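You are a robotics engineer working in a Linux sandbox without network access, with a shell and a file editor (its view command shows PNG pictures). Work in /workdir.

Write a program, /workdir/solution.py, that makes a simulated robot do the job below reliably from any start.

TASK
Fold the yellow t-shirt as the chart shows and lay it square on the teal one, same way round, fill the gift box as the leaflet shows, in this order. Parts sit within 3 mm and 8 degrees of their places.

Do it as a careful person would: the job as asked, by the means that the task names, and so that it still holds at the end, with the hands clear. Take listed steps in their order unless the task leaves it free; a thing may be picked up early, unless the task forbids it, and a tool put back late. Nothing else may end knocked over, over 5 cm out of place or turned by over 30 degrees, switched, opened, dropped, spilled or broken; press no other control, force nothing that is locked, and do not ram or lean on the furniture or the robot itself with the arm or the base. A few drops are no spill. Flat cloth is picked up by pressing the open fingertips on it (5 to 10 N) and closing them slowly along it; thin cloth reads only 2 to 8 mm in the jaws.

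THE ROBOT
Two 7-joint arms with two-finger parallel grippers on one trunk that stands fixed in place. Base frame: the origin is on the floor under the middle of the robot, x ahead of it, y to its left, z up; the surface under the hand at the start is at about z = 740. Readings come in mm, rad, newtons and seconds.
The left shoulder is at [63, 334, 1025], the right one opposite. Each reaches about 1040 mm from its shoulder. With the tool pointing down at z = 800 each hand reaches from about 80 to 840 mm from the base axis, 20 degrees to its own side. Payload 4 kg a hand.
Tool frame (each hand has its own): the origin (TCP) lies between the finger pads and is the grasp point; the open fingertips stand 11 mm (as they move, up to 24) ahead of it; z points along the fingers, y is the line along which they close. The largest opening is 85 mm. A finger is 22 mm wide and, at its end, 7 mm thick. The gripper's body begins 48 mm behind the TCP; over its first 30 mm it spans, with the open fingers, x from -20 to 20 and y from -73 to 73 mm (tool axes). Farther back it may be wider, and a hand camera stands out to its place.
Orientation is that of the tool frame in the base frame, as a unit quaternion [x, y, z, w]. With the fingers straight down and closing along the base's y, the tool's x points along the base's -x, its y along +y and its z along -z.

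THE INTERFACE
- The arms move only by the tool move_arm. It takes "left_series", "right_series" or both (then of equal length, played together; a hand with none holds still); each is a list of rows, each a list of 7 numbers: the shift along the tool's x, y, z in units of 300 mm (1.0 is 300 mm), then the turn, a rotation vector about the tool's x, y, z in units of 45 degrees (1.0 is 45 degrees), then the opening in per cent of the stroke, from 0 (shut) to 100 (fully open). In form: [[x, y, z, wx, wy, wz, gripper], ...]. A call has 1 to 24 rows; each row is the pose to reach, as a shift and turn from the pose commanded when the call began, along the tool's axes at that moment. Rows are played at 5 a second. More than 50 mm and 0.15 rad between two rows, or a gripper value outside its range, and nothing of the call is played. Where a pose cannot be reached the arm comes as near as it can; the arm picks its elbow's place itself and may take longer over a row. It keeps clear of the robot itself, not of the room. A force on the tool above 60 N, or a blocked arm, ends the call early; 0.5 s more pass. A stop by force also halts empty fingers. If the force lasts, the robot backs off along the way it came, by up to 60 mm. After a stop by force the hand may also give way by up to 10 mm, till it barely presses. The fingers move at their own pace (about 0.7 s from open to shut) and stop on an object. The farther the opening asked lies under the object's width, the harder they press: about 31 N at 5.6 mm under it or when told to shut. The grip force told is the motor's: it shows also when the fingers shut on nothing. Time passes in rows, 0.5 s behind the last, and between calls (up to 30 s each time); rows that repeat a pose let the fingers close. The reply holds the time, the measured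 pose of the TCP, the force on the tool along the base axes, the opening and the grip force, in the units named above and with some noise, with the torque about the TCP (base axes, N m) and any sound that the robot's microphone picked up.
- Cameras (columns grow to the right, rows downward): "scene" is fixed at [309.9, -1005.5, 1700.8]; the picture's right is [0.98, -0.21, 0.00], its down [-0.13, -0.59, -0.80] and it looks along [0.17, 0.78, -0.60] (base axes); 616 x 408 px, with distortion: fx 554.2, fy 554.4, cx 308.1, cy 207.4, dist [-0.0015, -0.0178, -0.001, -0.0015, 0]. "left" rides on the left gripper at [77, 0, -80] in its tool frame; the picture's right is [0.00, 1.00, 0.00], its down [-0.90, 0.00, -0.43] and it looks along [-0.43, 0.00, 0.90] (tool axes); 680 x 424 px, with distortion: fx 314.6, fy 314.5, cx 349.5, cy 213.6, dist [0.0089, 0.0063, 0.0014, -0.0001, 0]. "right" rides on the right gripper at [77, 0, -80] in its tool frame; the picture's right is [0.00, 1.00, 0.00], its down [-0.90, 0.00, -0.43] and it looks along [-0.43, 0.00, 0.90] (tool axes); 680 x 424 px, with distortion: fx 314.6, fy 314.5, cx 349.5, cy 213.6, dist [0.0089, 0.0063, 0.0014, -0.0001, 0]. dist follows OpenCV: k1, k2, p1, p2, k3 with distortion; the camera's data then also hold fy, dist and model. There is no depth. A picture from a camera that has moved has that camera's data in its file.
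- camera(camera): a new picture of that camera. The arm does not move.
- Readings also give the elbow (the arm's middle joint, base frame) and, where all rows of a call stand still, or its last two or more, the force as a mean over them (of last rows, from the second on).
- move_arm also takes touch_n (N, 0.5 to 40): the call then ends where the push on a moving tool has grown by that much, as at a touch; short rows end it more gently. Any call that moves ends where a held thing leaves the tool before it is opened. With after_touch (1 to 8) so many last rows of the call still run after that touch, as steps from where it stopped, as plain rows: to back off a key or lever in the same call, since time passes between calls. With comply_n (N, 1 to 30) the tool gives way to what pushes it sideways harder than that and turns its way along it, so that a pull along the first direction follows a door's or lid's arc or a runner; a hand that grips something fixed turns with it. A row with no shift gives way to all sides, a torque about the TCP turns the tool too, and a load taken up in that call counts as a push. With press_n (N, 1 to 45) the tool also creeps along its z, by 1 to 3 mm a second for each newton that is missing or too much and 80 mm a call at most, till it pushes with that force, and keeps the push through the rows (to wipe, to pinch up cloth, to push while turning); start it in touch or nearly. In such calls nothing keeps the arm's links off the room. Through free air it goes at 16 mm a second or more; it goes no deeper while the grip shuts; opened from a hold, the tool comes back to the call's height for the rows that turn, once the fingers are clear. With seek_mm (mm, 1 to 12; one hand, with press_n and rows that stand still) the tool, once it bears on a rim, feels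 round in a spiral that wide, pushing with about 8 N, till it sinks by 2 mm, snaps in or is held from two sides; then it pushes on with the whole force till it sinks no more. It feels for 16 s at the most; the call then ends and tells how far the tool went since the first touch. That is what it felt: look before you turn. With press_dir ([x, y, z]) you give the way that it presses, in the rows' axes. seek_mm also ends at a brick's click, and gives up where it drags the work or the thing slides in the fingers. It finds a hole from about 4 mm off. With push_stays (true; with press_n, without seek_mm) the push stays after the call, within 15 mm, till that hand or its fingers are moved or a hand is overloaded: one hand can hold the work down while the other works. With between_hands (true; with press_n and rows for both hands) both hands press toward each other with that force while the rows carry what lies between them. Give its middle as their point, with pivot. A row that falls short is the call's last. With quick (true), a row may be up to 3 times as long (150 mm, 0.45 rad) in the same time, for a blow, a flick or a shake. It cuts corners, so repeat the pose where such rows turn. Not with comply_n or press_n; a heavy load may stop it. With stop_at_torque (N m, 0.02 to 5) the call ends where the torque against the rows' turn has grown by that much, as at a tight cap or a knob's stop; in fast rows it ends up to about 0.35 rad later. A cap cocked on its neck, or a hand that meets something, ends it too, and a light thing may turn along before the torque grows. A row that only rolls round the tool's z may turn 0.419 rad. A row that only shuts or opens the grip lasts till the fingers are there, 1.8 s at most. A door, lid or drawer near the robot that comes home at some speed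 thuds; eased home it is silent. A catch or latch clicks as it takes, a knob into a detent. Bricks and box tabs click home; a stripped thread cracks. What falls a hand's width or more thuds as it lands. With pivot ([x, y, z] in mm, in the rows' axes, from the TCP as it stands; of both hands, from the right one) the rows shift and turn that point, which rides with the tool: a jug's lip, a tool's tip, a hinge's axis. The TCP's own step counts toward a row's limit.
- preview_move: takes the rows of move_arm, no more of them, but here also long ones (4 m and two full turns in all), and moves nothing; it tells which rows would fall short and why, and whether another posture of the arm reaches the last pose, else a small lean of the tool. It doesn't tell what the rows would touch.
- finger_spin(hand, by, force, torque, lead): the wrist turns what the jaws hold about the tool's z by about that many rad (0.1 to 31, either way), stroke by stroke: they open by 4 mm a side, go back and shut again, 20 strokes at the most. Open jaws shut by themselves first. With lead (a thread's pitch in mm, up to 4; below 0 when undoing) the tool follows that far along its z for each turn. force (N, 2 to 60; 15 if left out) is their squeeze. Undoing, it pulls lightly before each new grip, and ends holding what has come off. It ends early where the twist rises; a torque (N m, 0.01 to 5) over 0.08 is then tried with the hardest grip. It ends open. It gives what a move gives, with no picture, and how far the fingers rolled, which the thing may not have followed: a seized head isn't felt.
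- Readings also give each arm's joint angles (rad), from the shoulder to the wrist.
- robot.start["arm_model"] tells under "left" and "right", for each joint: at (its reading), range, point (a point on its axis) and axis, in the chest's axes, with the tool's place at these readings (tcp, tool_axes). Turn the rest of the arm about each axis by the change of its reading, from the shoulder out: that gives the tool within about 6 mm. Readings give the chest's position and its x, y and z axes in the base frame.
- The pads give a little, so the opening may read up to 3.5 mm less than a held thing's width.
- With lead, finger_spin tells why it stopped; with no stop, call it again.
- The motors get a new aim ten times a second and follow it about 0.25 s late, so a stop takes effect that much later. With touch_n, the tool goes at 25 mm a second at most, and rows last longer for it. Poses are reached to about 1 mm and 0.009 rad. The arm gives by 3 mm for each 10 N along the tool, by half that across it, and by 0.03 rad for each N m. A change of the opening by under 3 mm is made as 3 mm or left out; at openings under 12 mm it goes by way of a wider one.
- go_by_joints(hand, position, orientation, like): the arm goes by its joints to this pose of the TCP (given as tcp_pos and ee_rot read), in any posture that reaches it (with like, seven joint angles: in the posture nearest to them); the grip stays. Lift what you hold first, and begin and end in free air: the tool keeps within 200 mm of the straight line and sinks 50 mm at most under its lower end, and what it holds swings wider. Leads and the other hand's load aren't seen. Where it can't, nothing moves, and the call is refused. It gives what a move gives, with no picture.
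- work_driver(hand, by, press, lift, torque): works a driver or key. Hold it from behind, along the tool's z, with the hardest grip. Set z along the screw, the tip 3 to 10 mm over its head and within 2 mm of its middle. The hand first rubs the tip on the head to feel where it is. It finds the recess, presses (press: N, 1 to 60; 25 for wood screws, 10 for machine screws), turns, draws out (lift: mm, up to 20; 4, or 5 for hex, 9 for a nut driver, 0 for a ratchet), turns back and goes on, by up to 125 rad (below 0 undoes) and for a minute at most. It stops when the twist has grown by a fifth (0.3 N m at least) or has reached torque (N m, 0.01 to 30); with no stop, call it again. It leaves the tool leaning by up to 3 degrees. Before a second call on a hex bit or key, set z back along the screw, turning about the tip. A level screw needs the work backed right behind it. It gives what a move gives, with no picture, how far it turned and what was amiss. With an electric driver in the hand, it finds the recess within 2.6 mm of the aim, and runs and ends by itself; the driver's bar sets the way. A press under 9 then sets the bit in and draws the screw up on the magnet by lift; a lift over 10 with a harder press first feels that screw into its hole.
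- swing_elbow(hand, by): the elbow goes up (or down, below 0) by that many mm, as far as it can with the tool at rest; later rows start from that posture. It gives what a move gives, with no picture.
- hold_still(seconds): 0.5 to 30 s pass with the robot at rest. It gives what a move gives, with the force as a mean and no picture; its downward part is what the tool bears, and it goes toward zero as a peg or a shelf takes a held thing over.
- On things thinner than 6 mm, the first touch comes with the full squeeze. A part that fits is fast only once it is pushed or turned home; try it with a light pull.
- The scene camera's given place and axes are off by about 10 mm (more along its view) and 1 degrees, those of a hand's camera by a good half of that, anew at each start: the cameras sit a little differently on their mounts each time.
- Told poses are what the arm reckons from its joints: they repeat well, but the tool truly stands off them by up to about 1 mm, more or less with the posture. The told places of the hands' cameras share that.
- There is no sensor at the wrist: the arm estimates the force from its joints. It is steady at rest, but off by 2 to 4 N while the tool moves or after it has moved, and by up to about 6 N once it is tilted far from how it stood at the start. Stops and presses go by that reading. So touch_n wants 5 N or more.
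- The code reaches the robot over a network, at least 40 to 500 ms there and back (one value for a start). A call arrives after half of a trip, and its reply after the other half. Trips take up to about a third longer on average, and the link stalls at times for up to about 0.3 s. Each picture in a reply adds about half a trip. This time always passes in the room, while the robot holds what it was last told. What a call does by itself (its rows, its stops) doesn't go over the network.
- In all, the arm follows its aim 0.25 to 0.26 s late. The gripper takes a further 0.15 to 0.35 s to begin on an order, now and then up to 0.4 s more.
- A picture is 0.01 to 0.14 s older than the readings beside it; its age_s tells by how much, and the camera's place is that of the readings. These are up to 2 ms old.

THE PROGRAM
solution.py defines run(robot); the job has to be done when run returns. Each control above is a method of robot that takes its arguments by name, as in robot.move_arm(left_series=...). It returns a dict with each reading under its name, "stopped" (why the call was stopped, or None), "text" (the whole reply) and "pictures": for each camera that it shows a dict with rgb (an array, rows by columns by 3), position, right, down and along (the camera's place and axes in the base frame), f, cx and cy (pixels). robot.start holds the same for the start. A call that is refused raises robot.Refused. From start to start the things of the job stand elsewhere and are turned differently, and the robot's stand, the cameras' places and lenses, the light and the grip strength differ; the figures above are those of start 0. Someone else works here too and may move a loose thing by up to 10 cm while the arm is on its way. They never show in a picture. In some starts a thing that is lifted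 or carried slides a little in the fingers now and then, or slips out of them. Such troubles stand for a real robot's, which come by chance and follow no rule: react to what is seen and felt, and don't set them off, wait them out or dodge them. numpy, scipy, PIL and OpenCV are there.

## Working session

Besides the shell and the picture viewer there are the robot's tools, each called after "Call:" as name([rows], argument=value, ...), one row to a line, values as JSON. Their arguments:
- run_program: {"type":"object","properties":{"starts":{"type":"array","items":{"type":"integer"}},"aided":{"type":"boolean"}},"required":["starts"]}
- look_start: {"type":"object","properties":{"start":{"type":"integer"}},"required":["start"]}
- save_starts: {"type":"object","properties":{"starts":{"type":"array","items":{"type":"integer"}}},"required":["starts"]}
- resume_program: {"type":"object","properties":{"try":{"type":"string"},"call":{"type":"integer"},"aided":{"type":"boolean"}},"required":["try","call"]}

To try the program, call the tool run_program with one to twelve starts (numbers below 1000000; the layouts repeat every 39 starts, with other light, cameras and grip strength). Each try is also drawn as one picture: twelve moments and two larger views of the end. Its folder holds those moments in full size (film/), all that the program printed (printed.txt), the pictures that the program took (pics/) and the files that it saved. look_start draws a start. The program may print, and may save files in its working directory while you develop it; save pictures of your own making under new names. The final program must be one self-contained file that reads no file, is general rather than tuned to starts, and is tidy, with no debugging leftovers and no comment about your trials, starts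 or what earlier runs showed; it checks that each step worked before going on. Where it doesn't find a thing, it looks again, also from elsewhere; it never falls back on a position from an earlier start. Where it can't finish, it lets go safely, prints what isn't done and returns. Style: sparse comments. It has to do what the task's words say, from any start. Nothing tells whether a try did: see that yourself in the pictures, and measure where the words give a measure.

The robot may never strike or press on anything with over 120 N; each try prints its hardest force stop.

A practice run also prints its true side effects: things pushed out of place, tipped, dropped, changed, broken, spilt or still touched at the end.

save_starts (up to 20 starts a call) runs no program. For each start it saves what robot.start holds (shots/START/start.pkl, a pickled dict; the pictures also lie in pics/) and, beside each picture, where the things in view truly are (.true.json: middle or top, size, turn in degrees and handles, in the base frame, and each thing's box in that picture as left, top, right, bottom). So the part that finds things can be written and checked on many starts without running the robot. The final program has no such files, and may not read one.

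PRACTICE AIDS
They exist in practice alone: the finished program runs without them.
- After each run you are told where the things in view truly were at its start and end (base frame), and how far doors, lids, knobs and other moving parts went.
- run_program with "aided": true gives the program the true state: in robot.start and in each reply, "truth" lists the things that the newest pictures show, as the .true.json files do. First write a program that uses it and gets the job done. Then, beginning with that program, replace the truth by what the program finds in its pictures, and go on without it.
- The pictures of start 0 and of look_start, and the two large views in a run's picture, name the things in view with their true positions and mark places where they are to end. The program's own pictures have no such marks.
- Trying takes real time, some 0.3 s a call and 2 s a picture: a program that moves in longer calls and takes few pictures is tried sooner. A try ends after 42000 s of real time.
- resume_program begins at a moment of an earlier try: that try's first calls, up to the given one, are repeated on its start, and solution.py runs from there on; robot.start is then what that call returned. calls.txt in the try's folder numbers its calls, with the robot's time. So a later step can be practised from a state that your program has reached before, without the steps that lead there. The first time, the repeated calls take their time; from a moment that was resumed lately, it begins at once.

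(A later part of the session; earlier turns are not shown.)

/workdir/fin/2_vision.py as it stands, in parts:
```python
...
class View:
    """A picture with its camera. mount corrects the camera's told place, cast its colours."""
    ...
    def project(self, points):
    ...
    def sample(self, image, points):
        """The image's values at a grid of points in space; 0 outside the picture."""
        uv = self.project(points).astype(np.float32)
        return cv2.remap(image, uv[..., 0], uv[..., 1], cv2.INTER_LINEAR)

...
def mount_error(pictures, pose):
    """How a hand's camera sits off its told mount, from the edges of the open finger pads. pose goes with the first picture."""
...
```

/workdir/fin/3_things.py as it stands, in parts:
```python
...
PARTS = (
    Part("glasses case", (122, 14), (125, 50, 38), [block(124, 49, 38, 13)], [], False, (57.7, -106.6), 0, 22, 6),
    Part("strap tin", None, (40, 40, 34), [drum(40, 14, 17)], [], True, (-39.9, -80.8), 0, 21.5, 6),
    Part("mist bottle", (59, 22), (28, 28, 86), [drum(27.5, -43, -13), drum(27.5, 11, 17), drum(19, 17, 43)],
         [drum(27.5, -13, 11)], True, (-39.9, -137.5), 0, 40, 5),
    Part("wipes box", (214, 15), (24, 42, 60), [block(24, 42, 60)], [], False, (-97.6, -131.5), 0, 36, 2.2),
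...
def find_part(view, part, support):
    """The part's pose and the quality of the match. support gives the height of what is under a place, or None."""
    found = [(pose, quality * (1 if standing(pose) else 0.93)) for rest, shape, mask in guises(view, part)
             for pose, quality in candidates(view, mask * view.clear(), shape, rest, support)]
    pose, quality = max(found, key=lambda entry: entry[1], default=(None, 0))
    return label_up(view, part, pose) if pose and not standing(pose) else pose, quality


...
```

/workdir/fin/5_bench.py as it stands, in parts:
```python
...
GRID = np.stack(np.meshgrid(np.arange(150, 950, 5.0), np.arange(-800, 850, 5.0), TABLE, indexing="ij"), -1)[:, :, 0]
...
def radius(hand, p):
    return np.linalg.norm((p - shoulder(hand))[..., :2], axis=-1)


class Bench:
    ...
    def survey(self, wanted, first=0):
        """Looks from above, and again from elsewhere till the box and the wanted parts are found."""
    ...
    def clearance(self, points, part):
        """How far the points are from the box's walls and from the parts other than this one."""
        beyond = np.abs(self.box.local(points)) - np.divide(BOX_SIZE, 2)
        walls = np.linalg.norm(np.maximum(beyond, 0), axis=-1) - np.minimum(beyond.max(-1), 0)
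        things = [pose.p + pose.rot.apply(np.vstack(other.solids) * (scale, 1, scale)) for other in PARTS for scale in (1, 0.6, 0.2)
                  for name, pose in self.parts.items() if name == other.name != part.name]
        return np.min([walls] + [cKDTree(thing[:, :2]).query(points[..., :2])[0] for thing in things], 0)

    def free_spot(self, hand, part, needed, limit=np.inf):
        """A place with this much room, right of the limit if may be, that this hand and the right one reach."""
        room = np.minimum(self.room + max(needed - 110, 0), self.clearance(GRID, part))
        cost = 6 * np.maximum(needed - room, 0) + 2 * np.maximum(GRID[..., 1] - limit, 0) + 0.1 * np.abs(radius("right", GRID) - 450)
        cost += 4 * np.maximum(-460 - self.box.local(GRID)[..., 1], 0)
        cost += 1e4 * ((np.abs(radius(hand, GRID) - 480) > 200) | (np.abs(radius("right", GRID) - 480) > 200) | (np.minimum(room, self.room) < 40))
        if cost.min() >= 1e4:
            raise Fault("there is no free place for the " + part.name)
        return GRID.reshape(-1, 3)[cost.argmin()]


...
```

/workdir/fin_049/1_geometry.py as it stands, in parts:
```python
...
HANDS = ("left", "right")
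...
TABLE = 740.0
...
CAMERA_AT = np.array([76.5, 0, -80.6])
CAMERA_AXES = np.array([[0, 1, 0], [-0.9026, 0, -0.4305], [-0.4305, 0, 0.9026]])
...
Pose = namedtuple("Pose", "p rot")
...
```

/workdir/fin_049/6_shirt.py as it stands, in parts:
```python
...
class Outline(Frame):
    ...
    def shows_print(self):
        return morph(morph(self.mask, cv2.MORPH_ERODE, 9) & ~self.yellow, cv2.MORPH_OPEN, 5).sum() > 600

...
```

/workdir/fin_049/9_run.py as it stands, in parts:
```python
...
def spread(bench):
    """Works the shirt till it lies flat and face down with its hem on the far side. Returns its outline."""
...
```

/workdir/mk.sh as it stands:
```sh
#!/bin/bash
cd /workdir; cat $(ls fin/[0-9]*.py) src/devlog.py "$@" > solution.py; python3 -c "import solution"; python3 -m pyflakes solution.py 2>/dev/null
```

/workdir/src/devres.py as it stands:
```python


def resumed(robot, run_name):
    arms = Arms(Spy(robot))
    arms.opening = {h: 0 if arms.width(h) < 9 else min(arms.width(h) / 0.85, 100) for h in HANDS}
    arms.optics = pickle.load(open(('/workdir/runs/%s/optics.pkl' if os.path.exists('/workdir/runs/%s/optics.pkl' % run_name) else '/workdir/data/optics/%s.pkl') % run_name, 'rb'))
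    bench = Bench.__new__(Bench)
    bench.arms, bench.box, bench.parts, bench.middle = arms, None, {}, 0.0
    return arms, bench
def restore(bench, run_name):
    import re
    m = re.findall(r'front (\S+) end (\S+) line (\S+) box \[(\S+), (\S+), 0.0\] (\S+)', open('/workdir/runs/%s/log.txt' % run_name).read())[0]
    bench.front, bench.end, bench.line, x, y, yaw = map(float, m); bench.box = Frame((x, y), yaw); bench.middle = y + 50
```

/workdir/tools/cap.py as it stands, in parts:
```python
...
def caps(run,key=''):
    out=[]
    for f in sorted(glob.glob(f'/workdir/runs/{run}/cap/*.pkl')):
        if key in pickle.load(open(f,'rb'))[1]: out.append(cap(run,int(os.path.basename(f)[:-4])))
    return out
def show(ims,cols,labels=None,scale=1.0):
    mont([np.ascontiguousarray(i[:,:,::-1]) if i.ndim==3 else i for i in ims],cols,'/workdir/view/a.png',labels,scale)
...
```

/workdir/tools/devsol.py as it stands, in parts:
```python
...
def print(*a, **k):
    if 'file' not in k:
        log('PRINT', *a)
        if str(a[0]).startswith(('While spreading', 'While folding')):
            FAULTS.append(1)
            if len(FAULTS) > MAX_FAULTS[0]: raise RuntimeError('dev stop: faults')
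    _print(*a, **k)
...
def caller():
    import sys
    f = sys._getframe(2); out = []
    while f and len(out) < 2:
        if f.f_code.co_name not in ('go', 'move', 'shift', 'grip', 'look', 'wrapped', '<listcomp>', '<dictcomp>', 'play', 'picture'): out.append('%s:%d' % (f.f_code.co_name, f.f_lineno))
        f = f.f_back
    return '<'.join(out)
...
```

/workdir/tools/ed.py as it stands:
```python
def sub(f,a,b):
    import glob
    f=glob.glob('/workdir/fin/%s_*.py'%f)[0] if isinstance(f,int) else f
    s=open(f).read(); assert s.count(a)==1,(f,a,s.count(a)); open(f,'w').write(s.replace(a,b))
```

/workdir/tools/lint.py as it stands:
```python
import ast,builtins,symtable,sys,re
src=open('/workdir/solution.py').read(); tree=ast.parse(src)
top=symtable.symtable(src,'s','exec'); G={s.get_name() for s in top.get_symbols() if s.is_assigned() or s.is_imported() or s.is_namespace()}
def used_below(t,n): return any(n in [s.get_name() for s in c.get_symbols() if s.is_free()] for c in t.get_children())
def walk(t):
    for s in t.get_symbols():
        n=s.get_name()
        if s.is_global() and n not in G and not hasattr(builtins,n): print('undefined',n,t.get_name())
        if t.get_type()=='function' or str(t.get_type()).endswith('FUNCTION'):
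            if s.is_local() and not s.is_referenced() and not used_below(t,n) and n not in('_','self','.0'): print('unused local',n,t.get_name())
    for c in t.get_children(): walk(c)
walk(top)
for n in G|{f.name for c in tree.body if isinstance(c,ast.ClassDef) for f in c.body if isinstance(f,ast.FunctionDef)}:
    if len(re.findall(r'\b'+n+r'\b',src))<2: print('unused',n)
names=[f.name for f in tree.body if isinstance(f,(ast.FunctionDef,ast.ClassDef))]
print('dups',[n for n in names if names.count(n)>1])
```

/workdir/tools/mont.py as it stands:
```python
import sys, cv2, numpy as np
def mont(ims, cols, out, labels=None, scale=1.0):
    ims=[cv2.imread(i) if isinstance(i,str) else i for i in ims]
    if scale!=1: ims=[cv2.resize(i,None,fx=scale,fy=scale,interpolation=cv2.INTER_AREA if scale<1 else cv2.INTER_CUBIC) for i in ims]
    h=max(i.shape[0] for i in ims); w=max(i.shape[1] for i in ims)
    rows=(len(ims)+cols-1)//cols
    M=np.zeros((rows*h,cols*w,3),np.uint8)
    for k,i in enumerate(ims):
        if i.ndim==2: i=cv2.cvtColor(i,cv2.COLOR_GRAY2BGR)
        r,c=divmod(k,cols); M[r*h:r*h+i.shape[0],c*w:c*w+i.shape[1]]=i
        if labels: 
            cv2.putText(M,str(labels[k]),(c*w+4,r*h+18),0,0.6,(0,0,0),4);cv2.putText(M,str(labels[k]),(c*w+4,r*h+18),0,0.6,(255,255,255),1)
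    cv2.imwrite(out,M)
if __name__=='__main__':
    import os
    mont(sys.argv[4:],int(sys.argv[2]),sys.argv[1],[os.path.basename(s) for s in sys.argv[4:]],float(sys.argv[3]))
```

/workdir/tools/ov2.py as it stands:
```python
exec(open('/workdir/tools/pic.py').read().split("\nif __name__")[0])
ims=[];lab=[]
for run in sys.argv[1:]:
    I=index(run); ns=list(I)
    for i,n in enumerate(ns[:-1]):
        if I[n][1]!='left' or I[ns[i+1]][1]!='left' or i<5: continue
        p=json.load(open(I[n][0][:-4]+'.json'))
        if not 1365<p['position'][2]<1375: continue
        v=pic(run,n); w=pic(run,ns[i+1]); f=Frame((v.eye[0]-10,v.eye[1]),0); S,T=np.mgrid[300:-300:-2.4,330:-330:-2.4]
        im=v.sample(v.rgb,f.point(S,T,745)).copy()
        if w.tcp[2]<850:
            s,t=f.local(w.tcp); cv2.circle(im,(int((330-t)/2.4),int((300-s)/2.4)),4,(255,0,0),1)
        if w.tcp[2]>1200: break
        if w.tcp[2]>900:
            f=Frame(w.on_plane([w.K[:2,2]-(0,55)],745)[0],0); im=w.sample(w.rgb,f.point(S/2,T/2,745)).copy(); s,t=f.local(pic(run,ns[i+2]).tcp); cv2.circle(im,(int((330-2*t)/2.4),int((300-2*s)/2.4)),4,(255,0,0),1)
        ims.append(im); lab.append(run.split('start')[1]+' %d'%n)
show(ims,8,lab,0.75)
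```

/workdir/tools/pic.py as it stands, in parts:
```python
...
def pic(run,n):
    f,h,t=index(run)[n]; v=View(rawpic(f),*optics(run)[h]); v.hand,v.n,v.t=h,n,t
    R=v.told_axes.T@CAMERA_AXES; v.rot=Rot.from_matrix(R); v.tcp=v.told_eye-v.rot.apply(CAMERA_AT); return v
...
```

Call:
run_program(starts=[1020,1035,23], aided=true)

```text
start 1020: the program crashed; ended at 208 s after 116 calls; force stops 0; side effects: none; picture: runs/052_start1020/film.png
truly, at the start (base frame, mm): yellow t-shirt middle [632.0, 272.0, 761.0], its own corners (two of the hem, then the upper outer ends) [[597.0, 283.0, 750.0], [625.0, 279.0, 741.0], [632.0, 216.0, 741.0], [585.0, 358.0, 741.0]], the middle of its top edge [684.0, 301.0, 743.0], 23% lying open; small glasses case middle [492.0, 129.0, 759.0], turned 25.0 degrees; strap tin middle [515.0, -291.0, 757.0], turned 128.0 degrees; lens mist bottle middle [477.0, -120.0, 783.0], turned 106.0 degrees; sun stick middle [674.0, 0.0, 771.0], turned -134.0 degrees; wipes box middle [491.0, -26.0, 770.0], turned 130.0 degrees; folded teal t-shirt middle [717.0, -175.0, 754.0], turned -90.0 degrees; gift box middle [720.0, -230.0, 754.0], turned -90.0 degrees; blue cloth middle [666.0, -492.0, 762.0], its own corners [[679.0, -545.0, 740.0], [778.0, -497.0, 740.0], [721.0, -546.0, 771.0], [630.0, -425.0, 740.0]], 20% lying open
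truly, at the end (base frame, mm): yellow t-shirt middle [632.0, 272.0, 761.0], its own corners (two of the hem, then the upper outer ends) [[597.0, 283.0, 750.0], [625.0, 279.0, 741.0], [632.0, 216.0, 741.0], [585.0, 358.0, 741.0]], the middle of its top edge [684.0, 301.0, 743.0], 23% lying open; small glasses case middle [357.0, -671.0, 759.0], turned -139.0 degrees; strap tin middle [515.0, -291.0, 757.0], turned 128.0 degrees; lens mist bottle middle [477.0, -120.0, 783.0], turned 106.0 degrees; sun stick middle [485.0, -200.0, 771.0], turned -93.0 degrees; wipes box middle [386.0, -241.0, 761.0], turned 89.0 degrees; blue cloth middle [666.0, -492.0, 762.0], its own corners [[679.0, -545.0, 740.0], [778.0, -497.0, 740.0], [721.0, -546.0, 771.0], [630.0, -425.0, 740.0]], 20% lying open; gift box middle [720.0, -230.0, 754.0], turned -90.0 degrees; folded teal t-shirt middle [717.0, -175.0, 754.0], turned -90.0 degrees
laid [90]
Traceback (most recent call last):
  File "solution.py", line 1764, in run
    stand_up(bench, hand, part)
    ~~~~~~~~^^^^^^^^^^^^^^^^^^^
  File "solution.py", line 845, in stand_up
    put(arms, hand, part, at(spot, TABLE + level), down(outward(hand, spot) + wrap(across + yaw - foot - outward(hand, spot))))
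    ~~~^^^^^^^^^^^^^^^^^^^^^^^^^^^^^^^^^^^^^^^^^^^^^^^^^^^^^^^^^^^^^^^^^^^^^^^^^^^^^^^^^^^^^^^^^^^^^^^^^^^^^^^^^^^^^^^^^^^^^^^^
  File "solution.py", line 827, in put
    hover(arms, hand, p, rot, TRAVEL)
    ~~~~~^^^^^^^^^^^^^^^^^^^^^^^^^^^^
  File "solution.py", line 766, in hover
    arms.move(hand, at(p, z), rot, opening, wait=1)
    ~~~~~~~~~^^^^^^^^^^^^^^^^^^^^^^^^^^^^^^^^^^^^^^
  File "solution.py", line 597, in move
    return self.go({hand: (p, rot, opening)}, **options)
           ~~~~~~~^^^^^^^^^^^^^^^^^^^^^^^^^^^^^^^^^^^^^^
  File "solution.py", line 593, in go
    return self.play({hand: [(*pose, end[2]) for pose in between(hand, self.pose[hand], end, n)] + [end] * wait
           ~~~~~~~~~^^^^^^^^^^^^^^^^^^^^^^^^^^^^^^^^^^^^^^^^^^^^^^^^^^^^^^^^^^^^^^^^^^^^^^^^^^^^^^^^^^^^^^^^^^^
  File "solution.py", line 580, in play
    raise Fault(trouble)
<run_path>.Fault: stopped in row 9 (right hand): the held thing left the tool; the commanded pose is now the measured one

start 1035: the program crashed; ended at 191 s after 114 calls; force stops 0; side effects: none; picture: runs/052_start1035/film.png
truly, at the start (base frame, mm): yellow t-shirt middle [587.0, 306.0, 761.0], its own corners (two of the hem, then the upper outer ends) [[554.0, 293.0, 750.0], [577.0, 307.0, 741.0], [623.0, 263.0, 741.0], [497.0, 344.0, 741.0]], the middle of its top edge [610.0, 362.0, 743.0], 22% lying open; small glasses case middle [356.0, -42.0, 759.0], turned 140.0 degrees; strap tin middle [431.0, -241.0, 757.0], turned 163.0 degrees; lens mist bottle middle [364.0, -307.0, 783.0], turned 71.0 degrees; sun stick middle [476.0, -313.0, 771.0], turned -82.0 degrees; wipes box middle [510.0, 90.0, 770.0], turned 83.0 degrees; blue cloth middle [616.0, -392.0, 762.0], its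 own corners [[629.0, -445.0, 740.0], [728.0, -397.0, 740.0], [671.0, -446.0, 771.0], [580.0, -325.0, 740.0]], 20% lying open; gift box middle [670.0, -130.0, 754.0], turned -90.0 degrees; folded teal t-shirt middle [667.0, -75.0, 754.0], turned -90.0 degrees
truly, at the end (base frame, mm): yellow t-shirt middle [587.0, 306.0, 761.0], its own corners (two of the hem, then the upper outer ends) [[554.0, 293.0, 750.0], [577.0, 307.0, 741.0], [623.0, 263.0, 741.0], [497.0, 344.0, 741.0]], the middle of its top edge [610.0, 362.0, 743.0], 22% lying open; small glasses case middle [310.0, -195.0, 759.0], turned 118.0 degrees; strap tin middle [431.0, -241.0, 757.0], turned 163.0 degrees; lens mist bottle middle [364.0, -307.0, 783.0], turned 71.0 degrees; sun stick middle [476.0, -313.0, 771.0], turned -82.0 degrees; wipes box middle [306.0, 176.0, 770.0], turned 155.0 degrees
laid [90]
Traceback (most recent call last):
  File "solution.py", line 1764, in run
    stand_up(bench, hand, part)
    ~~~~~~~~^^^^^^^^^^^^^^^^^^^
  File "solution.py", line 855, in stand_up
    put(arms, hand, part, at(pose.p, TABLE + above), down(foot, -35))
    ~~~^^^^^^^^^^^^^^^^^^^^^^^^^^^^^^^^^^^^^^^^^^^^^^^^^^^^^^^^^^^^^^
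  File "solution.py", line 830, in put
    let_go(arms, hand, part, 18)
    ~~~~~~^^^^^^^^^^^^^^^^^^^^^^
  File "solution.py", line 821, in let_go
    arms.move(hand, p - rot.apply(UP) * (part.size[2] - part.hold + 12), step=15)
    ~~~~~~~~~^^^^^^^^^^^^^^^^^^^^^^^^^^^^^^^^^^^^^^^^^^^^^^^^^^^^^^^^^^^^^^^^^^^^
  File "solution.py", line 597, in move
    return self.go({hand: (p, rot, opening)}, **options)
           ~~~~~~~^^^^^^^^^^^^^^^^^^^^^^^^^^^^^^^^^^^^^^
  File "solution.py", line 593, in go
    return self.play({hand: [(*pose, end[2]) for pose in between(hand, self.pose[hand], end, n)] + [end] * wait
           ~~~~~~~~~^^^^^^^^^^^^^^^^^^^^^^^^^^^^^^^^^^^^^^^^^^^^^^^^^^^^^^^^^^^^^^^^^^^^^^^^^^^^^^^^^^^^^^^^^^^
  File "solution.py", line 580, in play
    raise Fault(trouble)
<run_path>.Fault: a pose was out of reach

start 23: the program crashed; ended at 259 s after 139 calls; force stops 0; side effects: none; picture: runs/052_start23/film.png
truly, at the start (base frame, mm): yellow t-shirt middle [669.0, 393.0, 761.0], its own corners (two of the hem, then the upper outer ends) [[633.0, 396.0, 750.0], [660.0, 398.0, 741.0], [682.0, 339.0, 741.0], [604.0, 466.0, 741.0]], the middle of its top edge [713.0, 433.0, 743.0], 23% lying open; small glasses case middle [502.0, -89.0, 759.0], turned 27.0 degrees; strap tin middle [489.0, 77.0, 757.0], turned 13.0 degrees; lens mist bottle middle [565.0, -292.0, 783.0], turned -86.0 degrees; sun stick middle [480.0, -221.0, 771.0], turned 31.0 degrees; wipes box middle [758.0, 152.0, 770.0], turned -126.0 degrees; blue cloth middle [716.0, -342.0, 762.0], its own corners [[729.0, -395.0, 740.0], [828.0, -347.0, 740.0], [771.0, -396.0, 771.0], [680.0, -275.0, 740.0]], 20% lying open; gift box middle [770.0, -80.0, 754.0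], turned -90.0 degrees; folded teal t-shirt middle [767.0, -25.0, 754.0], turned -90.0 degrees
truly, at the end (base frame, mm): yellow t-shirt middle [669.0, 393.0, 761.0], its own corners (two of the hem, then the upper outer ends) [[633.0, 396.0, 750.0], [660.0, 398.0, 741.0], [682.0, 339.0, 741.0], [604.0, 466.0, 741.0]], the middle of its top edge [713.0, 433.0, 743.0], 23% lying open; small glasses case middle [502.0, -89.0, 759.0], turned 27.0 degrees; strap tin middle [505.0, -375.0, 757.0], turned -34.0 degrees; lens mist bottle middle [565.0, -292.0, 783.0], turned -86.0 degrees; sun stick middle [480.0, -221.0, 771.0], turned 31.0 degrees; wipes box middle [427.0, 241.0, 761.0], turned -123.0 degrees
laid [90]
stood [0]
Traceback (most recent call last):
  File "solution.py", line 1760, in run
    put(arms, hand, part, spot + 25 * UP, down(yaw, 55))
    ~~~^^^^^^^^^^^^^^^^^^^^^^^^^^^^^^^^^^^^^^^^^^^^^^^^^
  File "solution.py", line 830, in put
    let_go(arms, hand, part, 18)
    ~~~~~~^^^^^^^^^^^^^^^^^^^^^^
  File "solution.py", line 822, in let_go
    hover(arms, hand, arms.pose[hand].p, rot, NEAR)
    ~~~~~^^^^^^^^^^^^^^^^^^^^^^^^^^^^^^^^^^^^^^^^^^
  File "solution.py", line 766, in hover
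    arms.move(hand, at(p, z), rot, opening, wait=1)
    ~~~~~~~~~^^^^^^^^^^^^^^^^^^^^^^^^^^^^^^^^^^^^^^
  File "solution.py", line 597, in move
    return self.go({hand: (p, rot, opening)}, **options)
           ~~~~~~~^^^^^^^^^^^^^^^^^^^^^^^^^^^^^^^^^^^^^^
  File "solution.py", line 593, in go
    return self.play({hand: [(*pose, end[2]) for pose in between(hand, self.pose[hand], end, n)] + [end] * wait
           ~~~~~~~~~^^^^^^^^^^^^^^^^^^^^^^^^^^^^^^^^^^^^^^^^^^^^^^^^^^^^^^^^^^^^^^^^^^^^^^^^^^^^^^^^^^^^^^^^^^^
  File "solution.py", line 580, in play
    raise Fault(trouble)
<run_path>.Fault: a pose was out of reach
```

```bash
cd /workdir && for r in 1020 1035 23; do echo == $r; tail -9 runs/052_start$r/log.txt | cut -c1-420; grep mount_error runs/052_start$r/log.txt; grep "find_part" runs/052_start$r/log.txt | tail -3; done; cd tools; rm -f ../view/a.png; python3 - <<'E'
import sys; sys.argv=['x']
from cap import *
ims=[]
for r in (1020,1035,23):
    for v in caps('052_start%d'%r):
        if v.caller.startswith('stand_up'):
            part=PARTS[3]
            pose,q=find_part(v,part,lambda p:TABLE)
            face, across, axis = pose.rot.as_matrix().T
            middle = pose.p + face * np.sign(face @ (v.eye - pose.p)) * part.size[0] / 2
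            band = np.multiply.outer(np.linspace(3, 11, 9), axis)[:, None] + np.multiply.outer(np.linspace(-7, 7, 15), across)
            print(r,[np.percentile(v.sample(v.rgb.min(2), middle + k * band), 85) for k in (1, -1)])
            im=v.rgb.copy(); cv2.circle(im,tuple(v.project(pose.p+axis*40).astype(int).tolist()),4,(255,0,0),-1); ims.append(im)
show(ims,3)
E
```

```text
== 1020
108 t194 r185 came stand_up:838<run:1764 right
109 t198 r188 move grasp:806<stand_up:842 | r [330.6, 31.2, 818.9] F[-1, -2, 2] w48.4 g0 e1346
110 t200 r190 move lower:771<grasp:807 | r [330.4, 31.4, 773.2] F[-2, -2, 2] w48.4 g0 e1324
111 t202 r191 move clamp:796<grasp:809 | r [330.5, 31.4, 773.1] F[-2, -2, 2] w24.0 g4 e1324
112 t203 r193 move clamp:798<grasp:809 | r [330.5, 31.5, 773.1] F[-2, -1, 2] w28.4 g0 e1324
113 t204 r194 move clamp:799<grasp:809 | r [330.5, 31.5, 773.1] F[-2, -1, 2] w23.6 g10 e1324
114 t204 r194 came grasp:811<stand_up:842 right
115 t206 r196 move hover:766<grasp:814 | r [330.4, 31.0, 915.5] F[-1, -1, 0] w23.6 g10 e1382
116 t208 r199 move hover:766<put:827 | r [402.4, -317.1, 915.3] F[-1, 0, 1] w20.4 g0 e1428 !! heard: thud / stopped in row 9 (right hand): the held thing left the tool; the commanded pose is now the measured one
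    mount_error [0.1, -0.0, -0.5] [-2.7, 1.5, 2.6]
    mount_error [0.1, -0.7, -0.7] [-2.8, 4.0, -16.7]
    find_part sun stick [485.3, -200.8, 771.0] err [0.3, -0.8, 0.0] True 0.66
    find_part sun stick [482.9, -199.7, 771.0] err [-2.1, 0.3, 0.0] True 0.47
    find_part wipes box [330.8, 31.3, 761.0] err [0.8, -0.7, 0.0] False 0.89
== 1035
106 t179 r169 move lower:771<grasp:807 | r [318.5, 170.5, 771.6] F[0, 2, 0] w48.3 g0 e1057
107 t181 r171 move clamp:796<grasp:809 | r [318.6, 170.6, 771.8] F[0, 3, 0] w23.9 g7 e1057
108 t181 r171 came grasp:811<stand_up:854 right
109 t182 r173 move hover:766<grasp:814 | r [318.6, 170.3, 916.0] F[0, 3, -1] w23.5 g8 e1143
110 t186 r177 move hover:766<put:827 | r [295.2, 181.1, 915.8] F[1, 0, 2] w23.5 g8 e1293
111 t187 r179 move put:828<stand_up:855 | r [295.4, 181.0, 818.1] F[-1, 2, 2] w23.5 g7 e1246
112 t189 r181 move lower:771<put:829 | r [295.6, 181.2, 796.9] F[1, -1, 1] w23.5 g7 e1235
113 t190 r182 move let_go:819<put:830 | r [295.5, 181.2, 797.0] F[1, -1, 1] w41.2 g0 e1235
114 t191 r183 move let_go:821<put:830 | r [295.5, 181.2, 796.9] F[0, -1, 1] w41.2 g0 e1235 !! right hand out of reach, approached as far as the arm can: row 1 (row 1: the arm would meet the other arm; short by 12.0 mm and 0.0 rad)
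    mount_error [-0.2, 0.3, 0.3] [-6.4, -5.7, 9.2]
    mount_error [0.1, -0.4, 0.2] [4.4, -4.0, 9.8]
    find_part sun stick [477.5, -311.0, 771.0] err [1.5, 2.0, 0.0] True 0.5
    find_part wipes box [309.2, 47.2, 761.0] err [0.2, 1.2, 0.0] False 0.9
    find_part wipes box [295.3, 181.2, 761.0] err [-0.7, 1.2, 0.0] False 0.89
== 23
131 t244 r228 move run:1757<<module>:75 | r [404.8, 253.7, 795.7] F[0, 1, 2] w51.3 g0 e1126
132 t245 r230 move clamp:796<run:1758 | r [404.9, 253.8, 796.0] F[0, 1, 2] w23.5 g10 e1126
133 t247 r232 move hover:766<run:1759 | r [404.1, 254.7, 883.9] F[0, 1, 2] w23.5 g11 e1163
134 t250 r236 move hover:766<put:827 | r [404.3, 254.6, 914.5] F[1, 0, 1] w23.5 g10 e1118
135 t252 r238 move put:828<run:1760 | r [405.1, 255.1, 787.3] F[-1, 2, 2] w23.5 g11 e1045
136 t255 r242 move lower:771<put:829 | r [404.6, 255.0, 765.8] F[0, 3, 1] w23.5 g10 e1027
137 t256 r243 move let_go:819<put:830 | r [404.6, 255.0, 765.8] F[0, 3, 1] w42.1 g0 e1027
138 t258 r244 move let_go:821<put:830 | r [378.9, 269.1, 785.5] F[0, 1, 1] w42.1 g0 e997 !!LOW
139 t259 r245 move hover:766<let_go:822 | r [379.4, 268.7, 786.1] F[1, 2, 1] w42.1 g0 e997 !!LOW !! right hand out of reach, approached as far as the arm can: row 1 (row 1: the arm would meet the other arm; short by 31.0 mm and 0.0 rad)
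    mount_error [0.7, -0.1, -0.1] [-2.9, -3.2, 0.4]
    mount_error [-0.8, -0.4, 0.5] [-3.4, 0.5, -15.9]
    find_part sun stick [480.2, -221.2, 771.0] err [0.2, -0.2, 0.0] True 0.77
    find_part sun stick [480.2, -221.1, 771.0] err [0.2, -0.1, 0.0] True 0.65
    find_part wipes box [516.5, 170.0, 770.0] err [-0.5, -0.0, 0.0] True 0.88
1020 [np.float64(94.0), np.float64(45.0)]
1035 [np.float64(75.0), np.float64(38.0)]
23 [np.float64(67.89999999999999), np.float64(36.0)]
```

View /workdir/view/a.png

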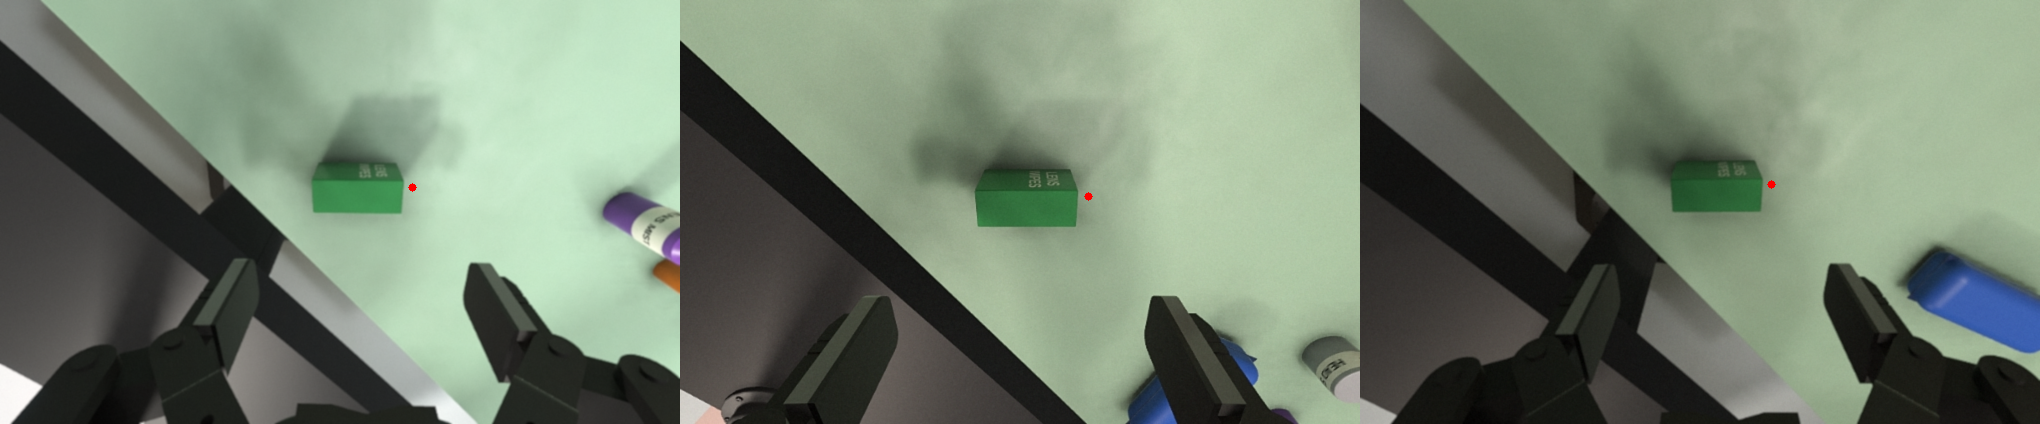

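```bash
cd /workdir && python3 - <<'E'
exec(open('/workdir/tools/ed.py').read())
sub(5,'''        room = np.minimum(self.room + max(needed - 110, 0), self.clearance(GRID, part))
''','''        other_arm = radius(HANDS[hand == "left"], GRID) - 240
        room = np.min([self.room + max(needed - 110, 0), self.clearance(GRID, part), other_arm], 0)
''')
E
python3 tools/pic.py 046_start1022 4 0 100-200 | head -60; ls data/optics; cat runs/046_start1022/printed.txt
```

```text
046_start1018.pkl
046_start1020.pkl
046_start1022.pkl
046_start1025.pkl
046_start1028.pkl
046_start1031.pkl
046_start1032.pkl
046_start1033.pkl
046_start1034.pkl
046_start1035.pkl
While clearing the table: stopped in row 4 (right hand): the held thing left the tool; the commanded pose is now the measured one
While folding the shirt: the shirt could not be spread out
While filling the box: stopped in row 5 (right hand): the held thing left the tool; the commanded pose is now the measured one
While filling the box: the wipes box is not where it was seen
While filling the box: the wipes box was not found
While filling the box: the wipes box was not found
While filling the box: the wipes box was not found
While filling the box: the wipes box was not found
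Not done: the wipes box is not in its pocket; the sun stick is not in its pocketTraceback (most recent call last):
  File "/workdir/tools/pic.py", line 28, in <module>
    vs=[pic(run,n) for n in ns]
        ~~~^^^^^^^
  File "/workdir/tools/pic.py", line 20, in pic
    f,h,t=index(run)[n]; v=View(rawpic(f),*optics(run)[h]); v.hand,v.n,v.t=h,n,t
                                           ~~~~~~^^^^^
  File "/workdir/tools/pic.py", line 15, in optics
    o[h]=mount_error(t),colour_cast(View(t[-1]))
         ~~~~~~~~~~~^^^
TypeError: mount_error() missing 1 required positional argument: 'pose'
```

```bash
cd /workdir && rm -f view/a.png; python3 tools/ov2.py 046_start1022 | head -40; sed -n 128,146p runs/046_start1022/calls.txt
```

```text
128 218.4 s camera
129 219.7 s move_arm
130 222.4 s move_arm
131 223.2 s move_arm
132 225.1 s move_arm
133 228.3 s move_arm
134 232.8 s move_arm
135 234.2 s move_arm
136 235.3 s move_arm
137 236.3 s move_arm
138 240.2 s move_arm
139 240.3 s camera
140 241.2 s preview_move
141 244.1 s move_arm
142 244.2 s camera
143 245.4 s move_arm
144 247.6 s move_arm
145 248.4 s move_arm
146 250.1 s move_armTraceback (most recent call last):
  File "/workdir/tools/ov2.py", line 9, in <module>
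    v=pic(run,n); w=pic(run,ns[i+1]); f=Frame((v.eye[0]-10,v.eye[1]),0); S,T=np.mgrid[300:-300:-2.4,330:-330:-2.4]
  File "<string>", line 20, in pic
  File "<string>", line 15, in optics
TypeError: mount_error() missing 1 required positional argument: 'pose'
```

View /workdir/view/a.png

```text
The path /workdir/view/a.png does not exist. Please provide a valid path.
```

```bash
cd /workdir && cat tools/pic.py; cat tools/t15.py | head -40; cat tools/t16.py | head -30; grep -n mount_error tools/mock.py tools/t15.py tools/t16.py
```

```text
exec(open('/workdir/tools/cap.py').read().split("import os\nif __name__")[0])
import json,functools
def rawpic(f):
    p=json.load(open(f[:-4]+'.json')); p['rgb']=cv2.imread(f)[:,:,::-1].copy(); return p
@functools.lru_cache(None)
def index(run):
    fs=sorted((f for f in glob.glob(f'/workdir/runs/{run}/pics/*.png') if not os.path.basename(f).startswith('000')),key=lambda f:int(os.path.basename(f).split('_')[0]))
    calls=[l.split() for l in open(f'/workdir/runs/{run}/calls.txt') if 'camera' in l]
    return {int(c[0]):(f,f.split('_')[-1][:-4],float(c[1])) for c,f in zip(calls,fs)}
@functools.lru_cache(None)
def optics(run):
    o={}
    for h in HANDS:
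        t=[rawpic(f'/workdir/runs/{run}/pics/000_{h}.png')]+[rawpic(f) for f,hh,_ in list(index(run).values())[:4] if hh==h]
        o[h]=mount_error(t),colour_cast(View(t[-1]))
    pickle.dump(o,open(f'/workdir/runs/{run}/optics.pkl','wb')) if os.access(f'/workdir/runs/{run}',os.W_OK) else None
    os.makedirs('/workdir/data/optics',exist_ok=True); pickle.dump(o,open(f'/workdir/data/optics/{run}.pkl','wb'))
    return o
def pic(run,n):
    f,h,t=index(run)[n]; v=View(rawpic(f),*optics(run)[h]); v.hand,v.n,v.t=h,n,t
    R=v.told_axes.T@CAMERA_AXES; v.rot=Rot.from_matrix(R); v.tcp=v.told_eye-v.rot.apply(CAMERA_AT); return v
def label(v):
    y,s=posture(v.hand,v.tcp,v.rot); return '%d %s t%d %s y%d l%d'%(v.n,v.hand[0],v.t,v.tcp.round().astype(int).tolist(),y,round(math.degrees(np.linalg.norm(s))))
if __name__=='__main__' and len(sys.argv)>3:
    run,cols,scale=sys.argv[1],int(sys.argv[2]),float(sys.argv[3]); ns=[]
    for a in sys.argv[4:]:
        lo,hi=(a.split('-')*2)[:2]; ns+=[n for n in index(run) if int(lo)<=n<=int(hi)]
    vs=[pic(run,n) for n in ns]
    if scale: show([v.rgb for v in vs],cols,[label(v) for v in vs],scale)
    else: print(' | '.join(label(v) for v in vs))
# the whole cloth pipeline on canned pictures
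exec(open('/workdir/tools/mock.py').read())
import re
Outline.change=lambda *a:0
crease=lambda *a:None
def lowest_tip(arms):
    for a in VIEWS: arms.move('right',*side_view(a))
    return vec(590,280,1130)
_ov=overlook; _ch=choose; CH=[]
def choose(*a):
    r=_ch(*a); CH.append(' '.join('%s%d/%d'%(h[0],posture(h,p.grip.p,p.grip.rot)[0],round(math.degrees(np.linalg.norm(posture(h,p.grip.p,p.grip.rot)[1])))) for h,p in r.items())); return r
def test(run,bx,by,dx=0,dy=0,quiet=True):
    L=open(f'/workdir/runs/{run}/log.txt').read()
    front,line=[float(x) for x in re.search(r'front (\S+) end \S+ line (\S+)',L).groups()]
    m,arms,b=world(bx,by,quiet); ns=[v.n for v in caps(run,'overlook')]
    arms.optics=pickle.load(open(f'/workdir/runs/{run}/optics.pkl','rb'))
    seq=iter(enumerate(ns)); CH.clear()
    def overlook(bench,*a,**k):
        i,n=next(seq)
        m.pic=moved(raw(run,n),vec(b.front-front+(i>2)*(dx+np.clip(725-b.front,450,500)-485),b.line-line+dy,0)); return _ov(bench,*a,**k)
    globals()['overlook']=overlook
    try: fold_shirt(b); pat(b); CH.append("pat %d" % round(math.degrees(np.linalg.norm(posture("right",*arms.pose["right"])[1]))))
    except Fault as f: CH.append('FAULT '+str(f))
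    print(bx,by,dx,dy,' | '.join(CH[1:]))
if __name__=='__main__':
    for bx,bys in ((670,(-380,-30)),(720,(-30,)),(770,(-280,-80))):
        for by in bys:
            test('030_start12',bx,by); test('030_start0',bx,by,15,15)
exec(open('/workdir/tools/mock.py').read())
top=[v for v in caps('042_start91','final_looks') if v.hand=='right'][-1]
base=Outline(top,(767,-125),0,780)
import copy
for bx,by in ((670,-380),(670,-30),(720,-30),(770,-280),(770,-80)):
    for k in (1,-1):
        m,arms,b=world(bx,by,True); teal=pile(b)
        arms.pose={'left':Pose(*park('left')),'right':Pose(*gaze(teal.point(-60, 0, 1130), teal.point(0, 0, TEAL_TOP)))}
        o=copy.copy(base); o.origin=teal.origin; o.edge=base.edge*(1,-k)
        print(bx,by,k,[tuck(arms,o,j) for j in (1,-1)],round(math.degrees(np.linalg.norm(posture("right",*arms.pose["right"])[1]))),overhang(o))
        arms.travel({"right": (*gaze(teal.point(-60, 0, 1130), teal.point(0, 0, TEAL_TOP)), 100)})
```

```bash
cd /workdir && python3 - <<'E'
s=open('tools/pic.py').read()
s=s.replace("o[h]=mount_error(t),","v=View(t[0]); R=Rot.from_matrix(v.told_axes.T@CAMERA_AXES)\n        o[h]=mount_error(t,Pose(v.told_eye-R.apply(CAMERA_AT),R)),")
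open('tools/pic.py','w').write(s)
E
rm -f view/a.png; python3 tools/ov2.py 046_start1022 | head -40; (python3 tools/t15.py; python3 tools/t16.py) 2>&1 | cut -c1-200
```

```text
670 -380 0 0 l-61/0 r58/0 | l0/0 r44/44 | l0/12 r0/0 | l89/24 r29/12 | l89/14 r89/14 | pat 0
670 -380 15 15 l-57/0 r62/0 | l0/24 r29/48 | l0/12 r0/0 | l89/24 r29/12 | l89/14 r89/14 | pat 0
670 -30 0 0 l-61/0 r58/4 | l0/24 r59/52 | l0/0 r0/12 | l104/12 r29/36 | l89/14 r89/14 | pat 15
670 -30 15 15 l-57/0 r62/16 | l0/12 r59/56 | l0/12 r0/24 | l104/12 r29/40 | l89/14 r89/14 | pat 15
720 -30 0 0 l-61/0 r58/12 | l0/12 r59/56 | l0/0 r0/28 | l104/12 r29/40 | l89/14 r89/14 | pat 24
720 -30 15 15 l-57/0 r62/24 | l0/12 r59/56 | l0/12 r0/28 | l104/12 r29/44 | l89/20 r89/20 | pat 24
770 -280 0 0 l-61/0 r58/4 | l0/28 r44/44 | l0/12 r0/12 | l104/12 r29/28 | l89/14 r89/14 | pat 18
770 -280 15 15 l-57/0 r62/16 | l0/20 r44/44 | l0/12 r0/24 | l104/12 r29/28 | l89/14 r89/14 | pat 18
770 -80 0 0 l-61/0 r58/16 | l0/24 r59/44 | l0/4 r0/16 | l104/12 r29/36 | l89/14 r89/14 | pat 27
770 -80 15 15 l-57/0 r62/24 | l0/16 r59/48 | l0/8 r0/28 | l104/16 r29/40 | l89/14 r89/14 | pat 27
670 -380 1 [True, False] 0 18.0
670 -380 -1 [False, True] 0 18.0
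670 -30 1 [True, False] 30 18.0
670 -30 -1 [False, True] 0 18.0
720 -30 1 [True, False] 39 18.0
720 -30 -1 [False, True] 12 18.0
770 -280 1 [True, False] 21 18.0
770 -280 -1 [False, True] 12 18.0
770 -80 1 [True, False] 39 18.0
770 -80 -1 [False, True] 18 18.0
```

View /workdir/view/a.png

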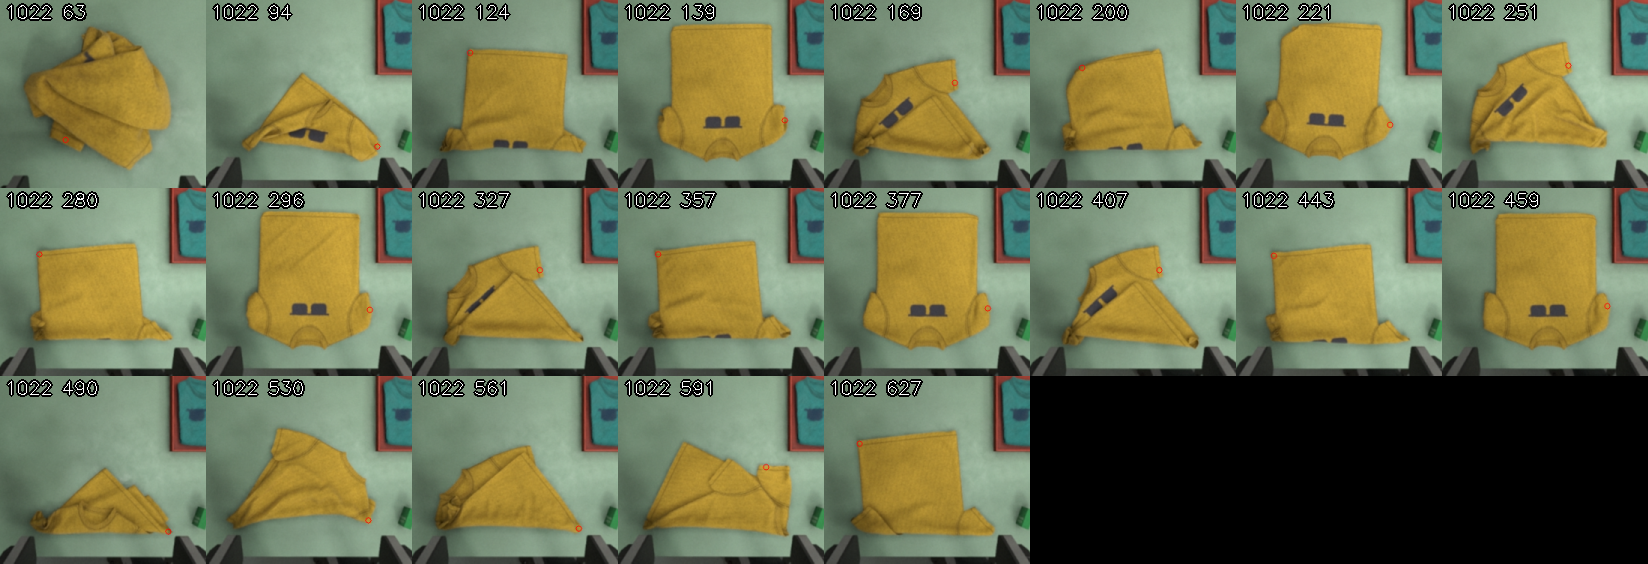

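```bash
cd /workdir && cat > src/d53.py <<'E'


def run(robot):
    arms, bench = resumed(robot, '046_start1022')
    bench.middle = -80
    bench.survey([])
    body = spread(bench)
    print('spread', body.shows_print())
E
./mk.sh src/devfull.py src/devres.py src/d53.py
```

```text
(no output)
```

Call:
resume_program(try="046_start1022", call=138, aided=true)

```text
start 1022: the program ran to its end; ended at 449 s after 117 calls; force stops 0; side effects: none; picture: runs/053_start1022/film.png
truly, at the start (base frame, mm): yellow t-shirt middle [754.0, 327.0, 761.0], its own corners (two of the hem, then the upper outer ends) [[719.0, 330.0, 751.0], [746.0, 332.0, 741.0], [766.0, 272.0, 741.0], [691.0, 402.0, 741.0]], the middle of its top edge [800.0, 366.0, 743.0], 23% lying open; small glasses case middle [542.0, -31.0, 759.0], turned 0.0 degrees; strap tin middle [572.0, 94.0, 757.0], turned 132.0 degrees; lens mist bottle middle [469.0, -181.0, 783.0], turned -117.0 degrees; sun stick middle [552.0, -165.0, 771.0], turned -98.0 degrees; wipes box middle [443.0, -10.0, 770.0], turned 173.0 degrees; gift box middle [720.0, -130.0, 754.0], turned -90.0 degrees; folded teal t-shirt middle [717.0, -75.0, 754.0], turned -90.0 degrees; blue cloth middle [666.0, -392.0, 762.0], its own corners [[679.0, -445.0, 740.0], [778.0, -397.0, 740.0], [721.0, -446.0, 771.0], [630.0, -325.0, 740.0]], 20% lying open
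truly, at the end (base frame, mm): yellow t-shirt middle [523.0, 246.0, 744.0], its own corners (two of the hem, then the upper outer ends) [[748.0, 399.0, 752.0], [732.0, 89.0, 742.0], [442.0, 94.0, 741.0], [412.0, 482.0, 751.0]], the middle of its top edge [327.0, 241.0, 742.0], 96% lying open; small glasses case middle [374.0, -270.0, 759.0], turned -79.0 degrees; strap tin middle [510.0, -314.0, 757.0], turned 65.0 degrees; lens mist bottle middle [469.0, -181.0, 783.0], turned -117.0 degrees; sun stick middle [552.0, -165.0, 771.0], turned -98.0 degrees; wipes box middle [381.0, -57.0, 761.0], turned -14.0 degrees; gift box middle [720.0, -130.0, 754.0], turned -90.0 degrees; folded teal t-shirt middle [717.0, -75.0, 754.0], turned -90.0 degrees; blue cloth middle [666.0, -392.0, 762.0], its own corners [[679.0, -445.0, 740.0], [778.0, -397.0, 740.0], [721.0, -446.0, 771.0], [630.0, -325.0, 740.0]], 20% lying open
spread False
```

```bash
cd /workdir; rm -f view/a.png; python3 tools/cap.py 053_start1022 3 0.8 overlook
```

```text
(no output)
```

View /workdir/view/a.png

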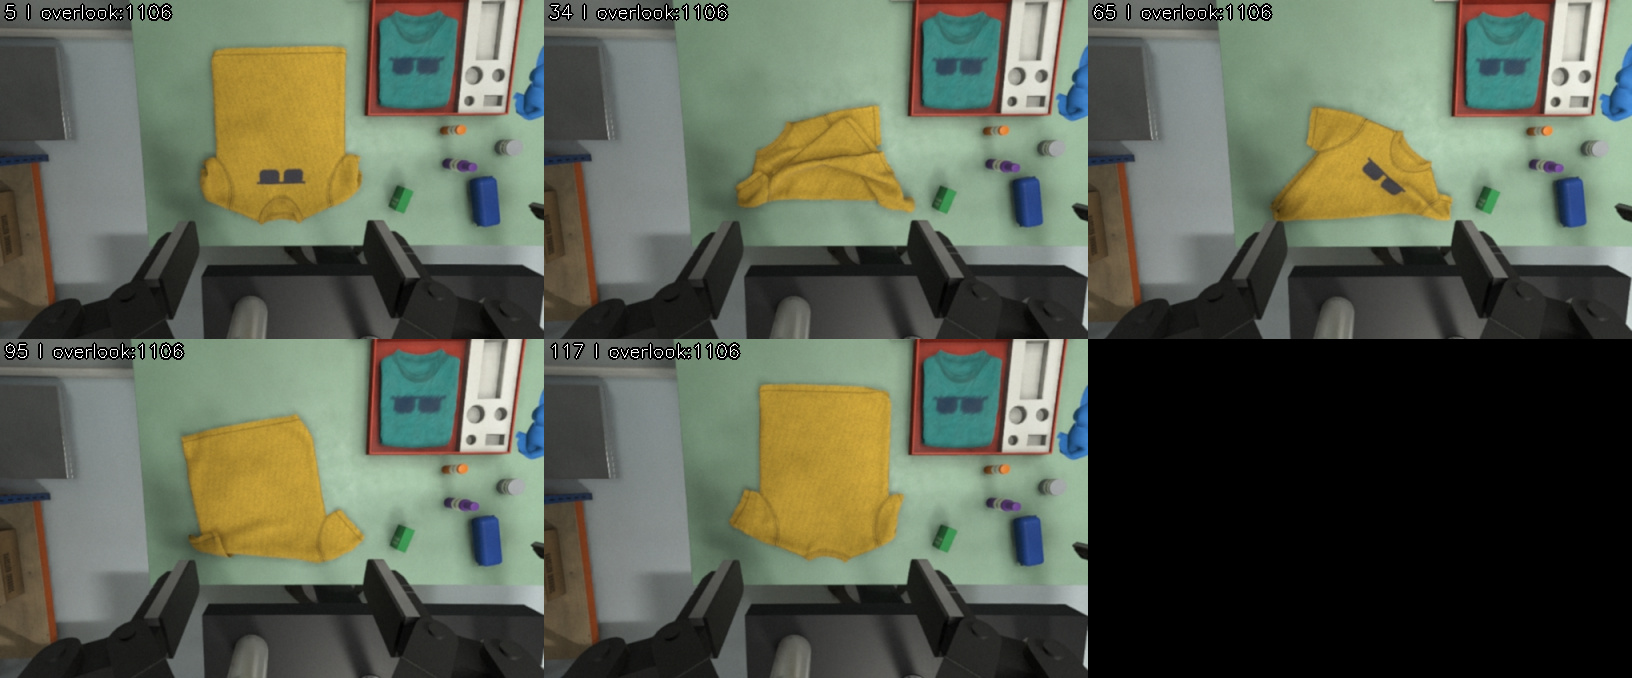

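```bash
cd /workdir && cat fin/[0-9]*.py > solution.py && python3 -c "import solution" && python3 tools/lint.py | grep -v local; rm -rf fin_054; cp -r fin fin_054; wc -l solution.py; awk 'length>145' solution.py | wc -l
```

```text
unused run
dups []
1627 solution.py
1
```

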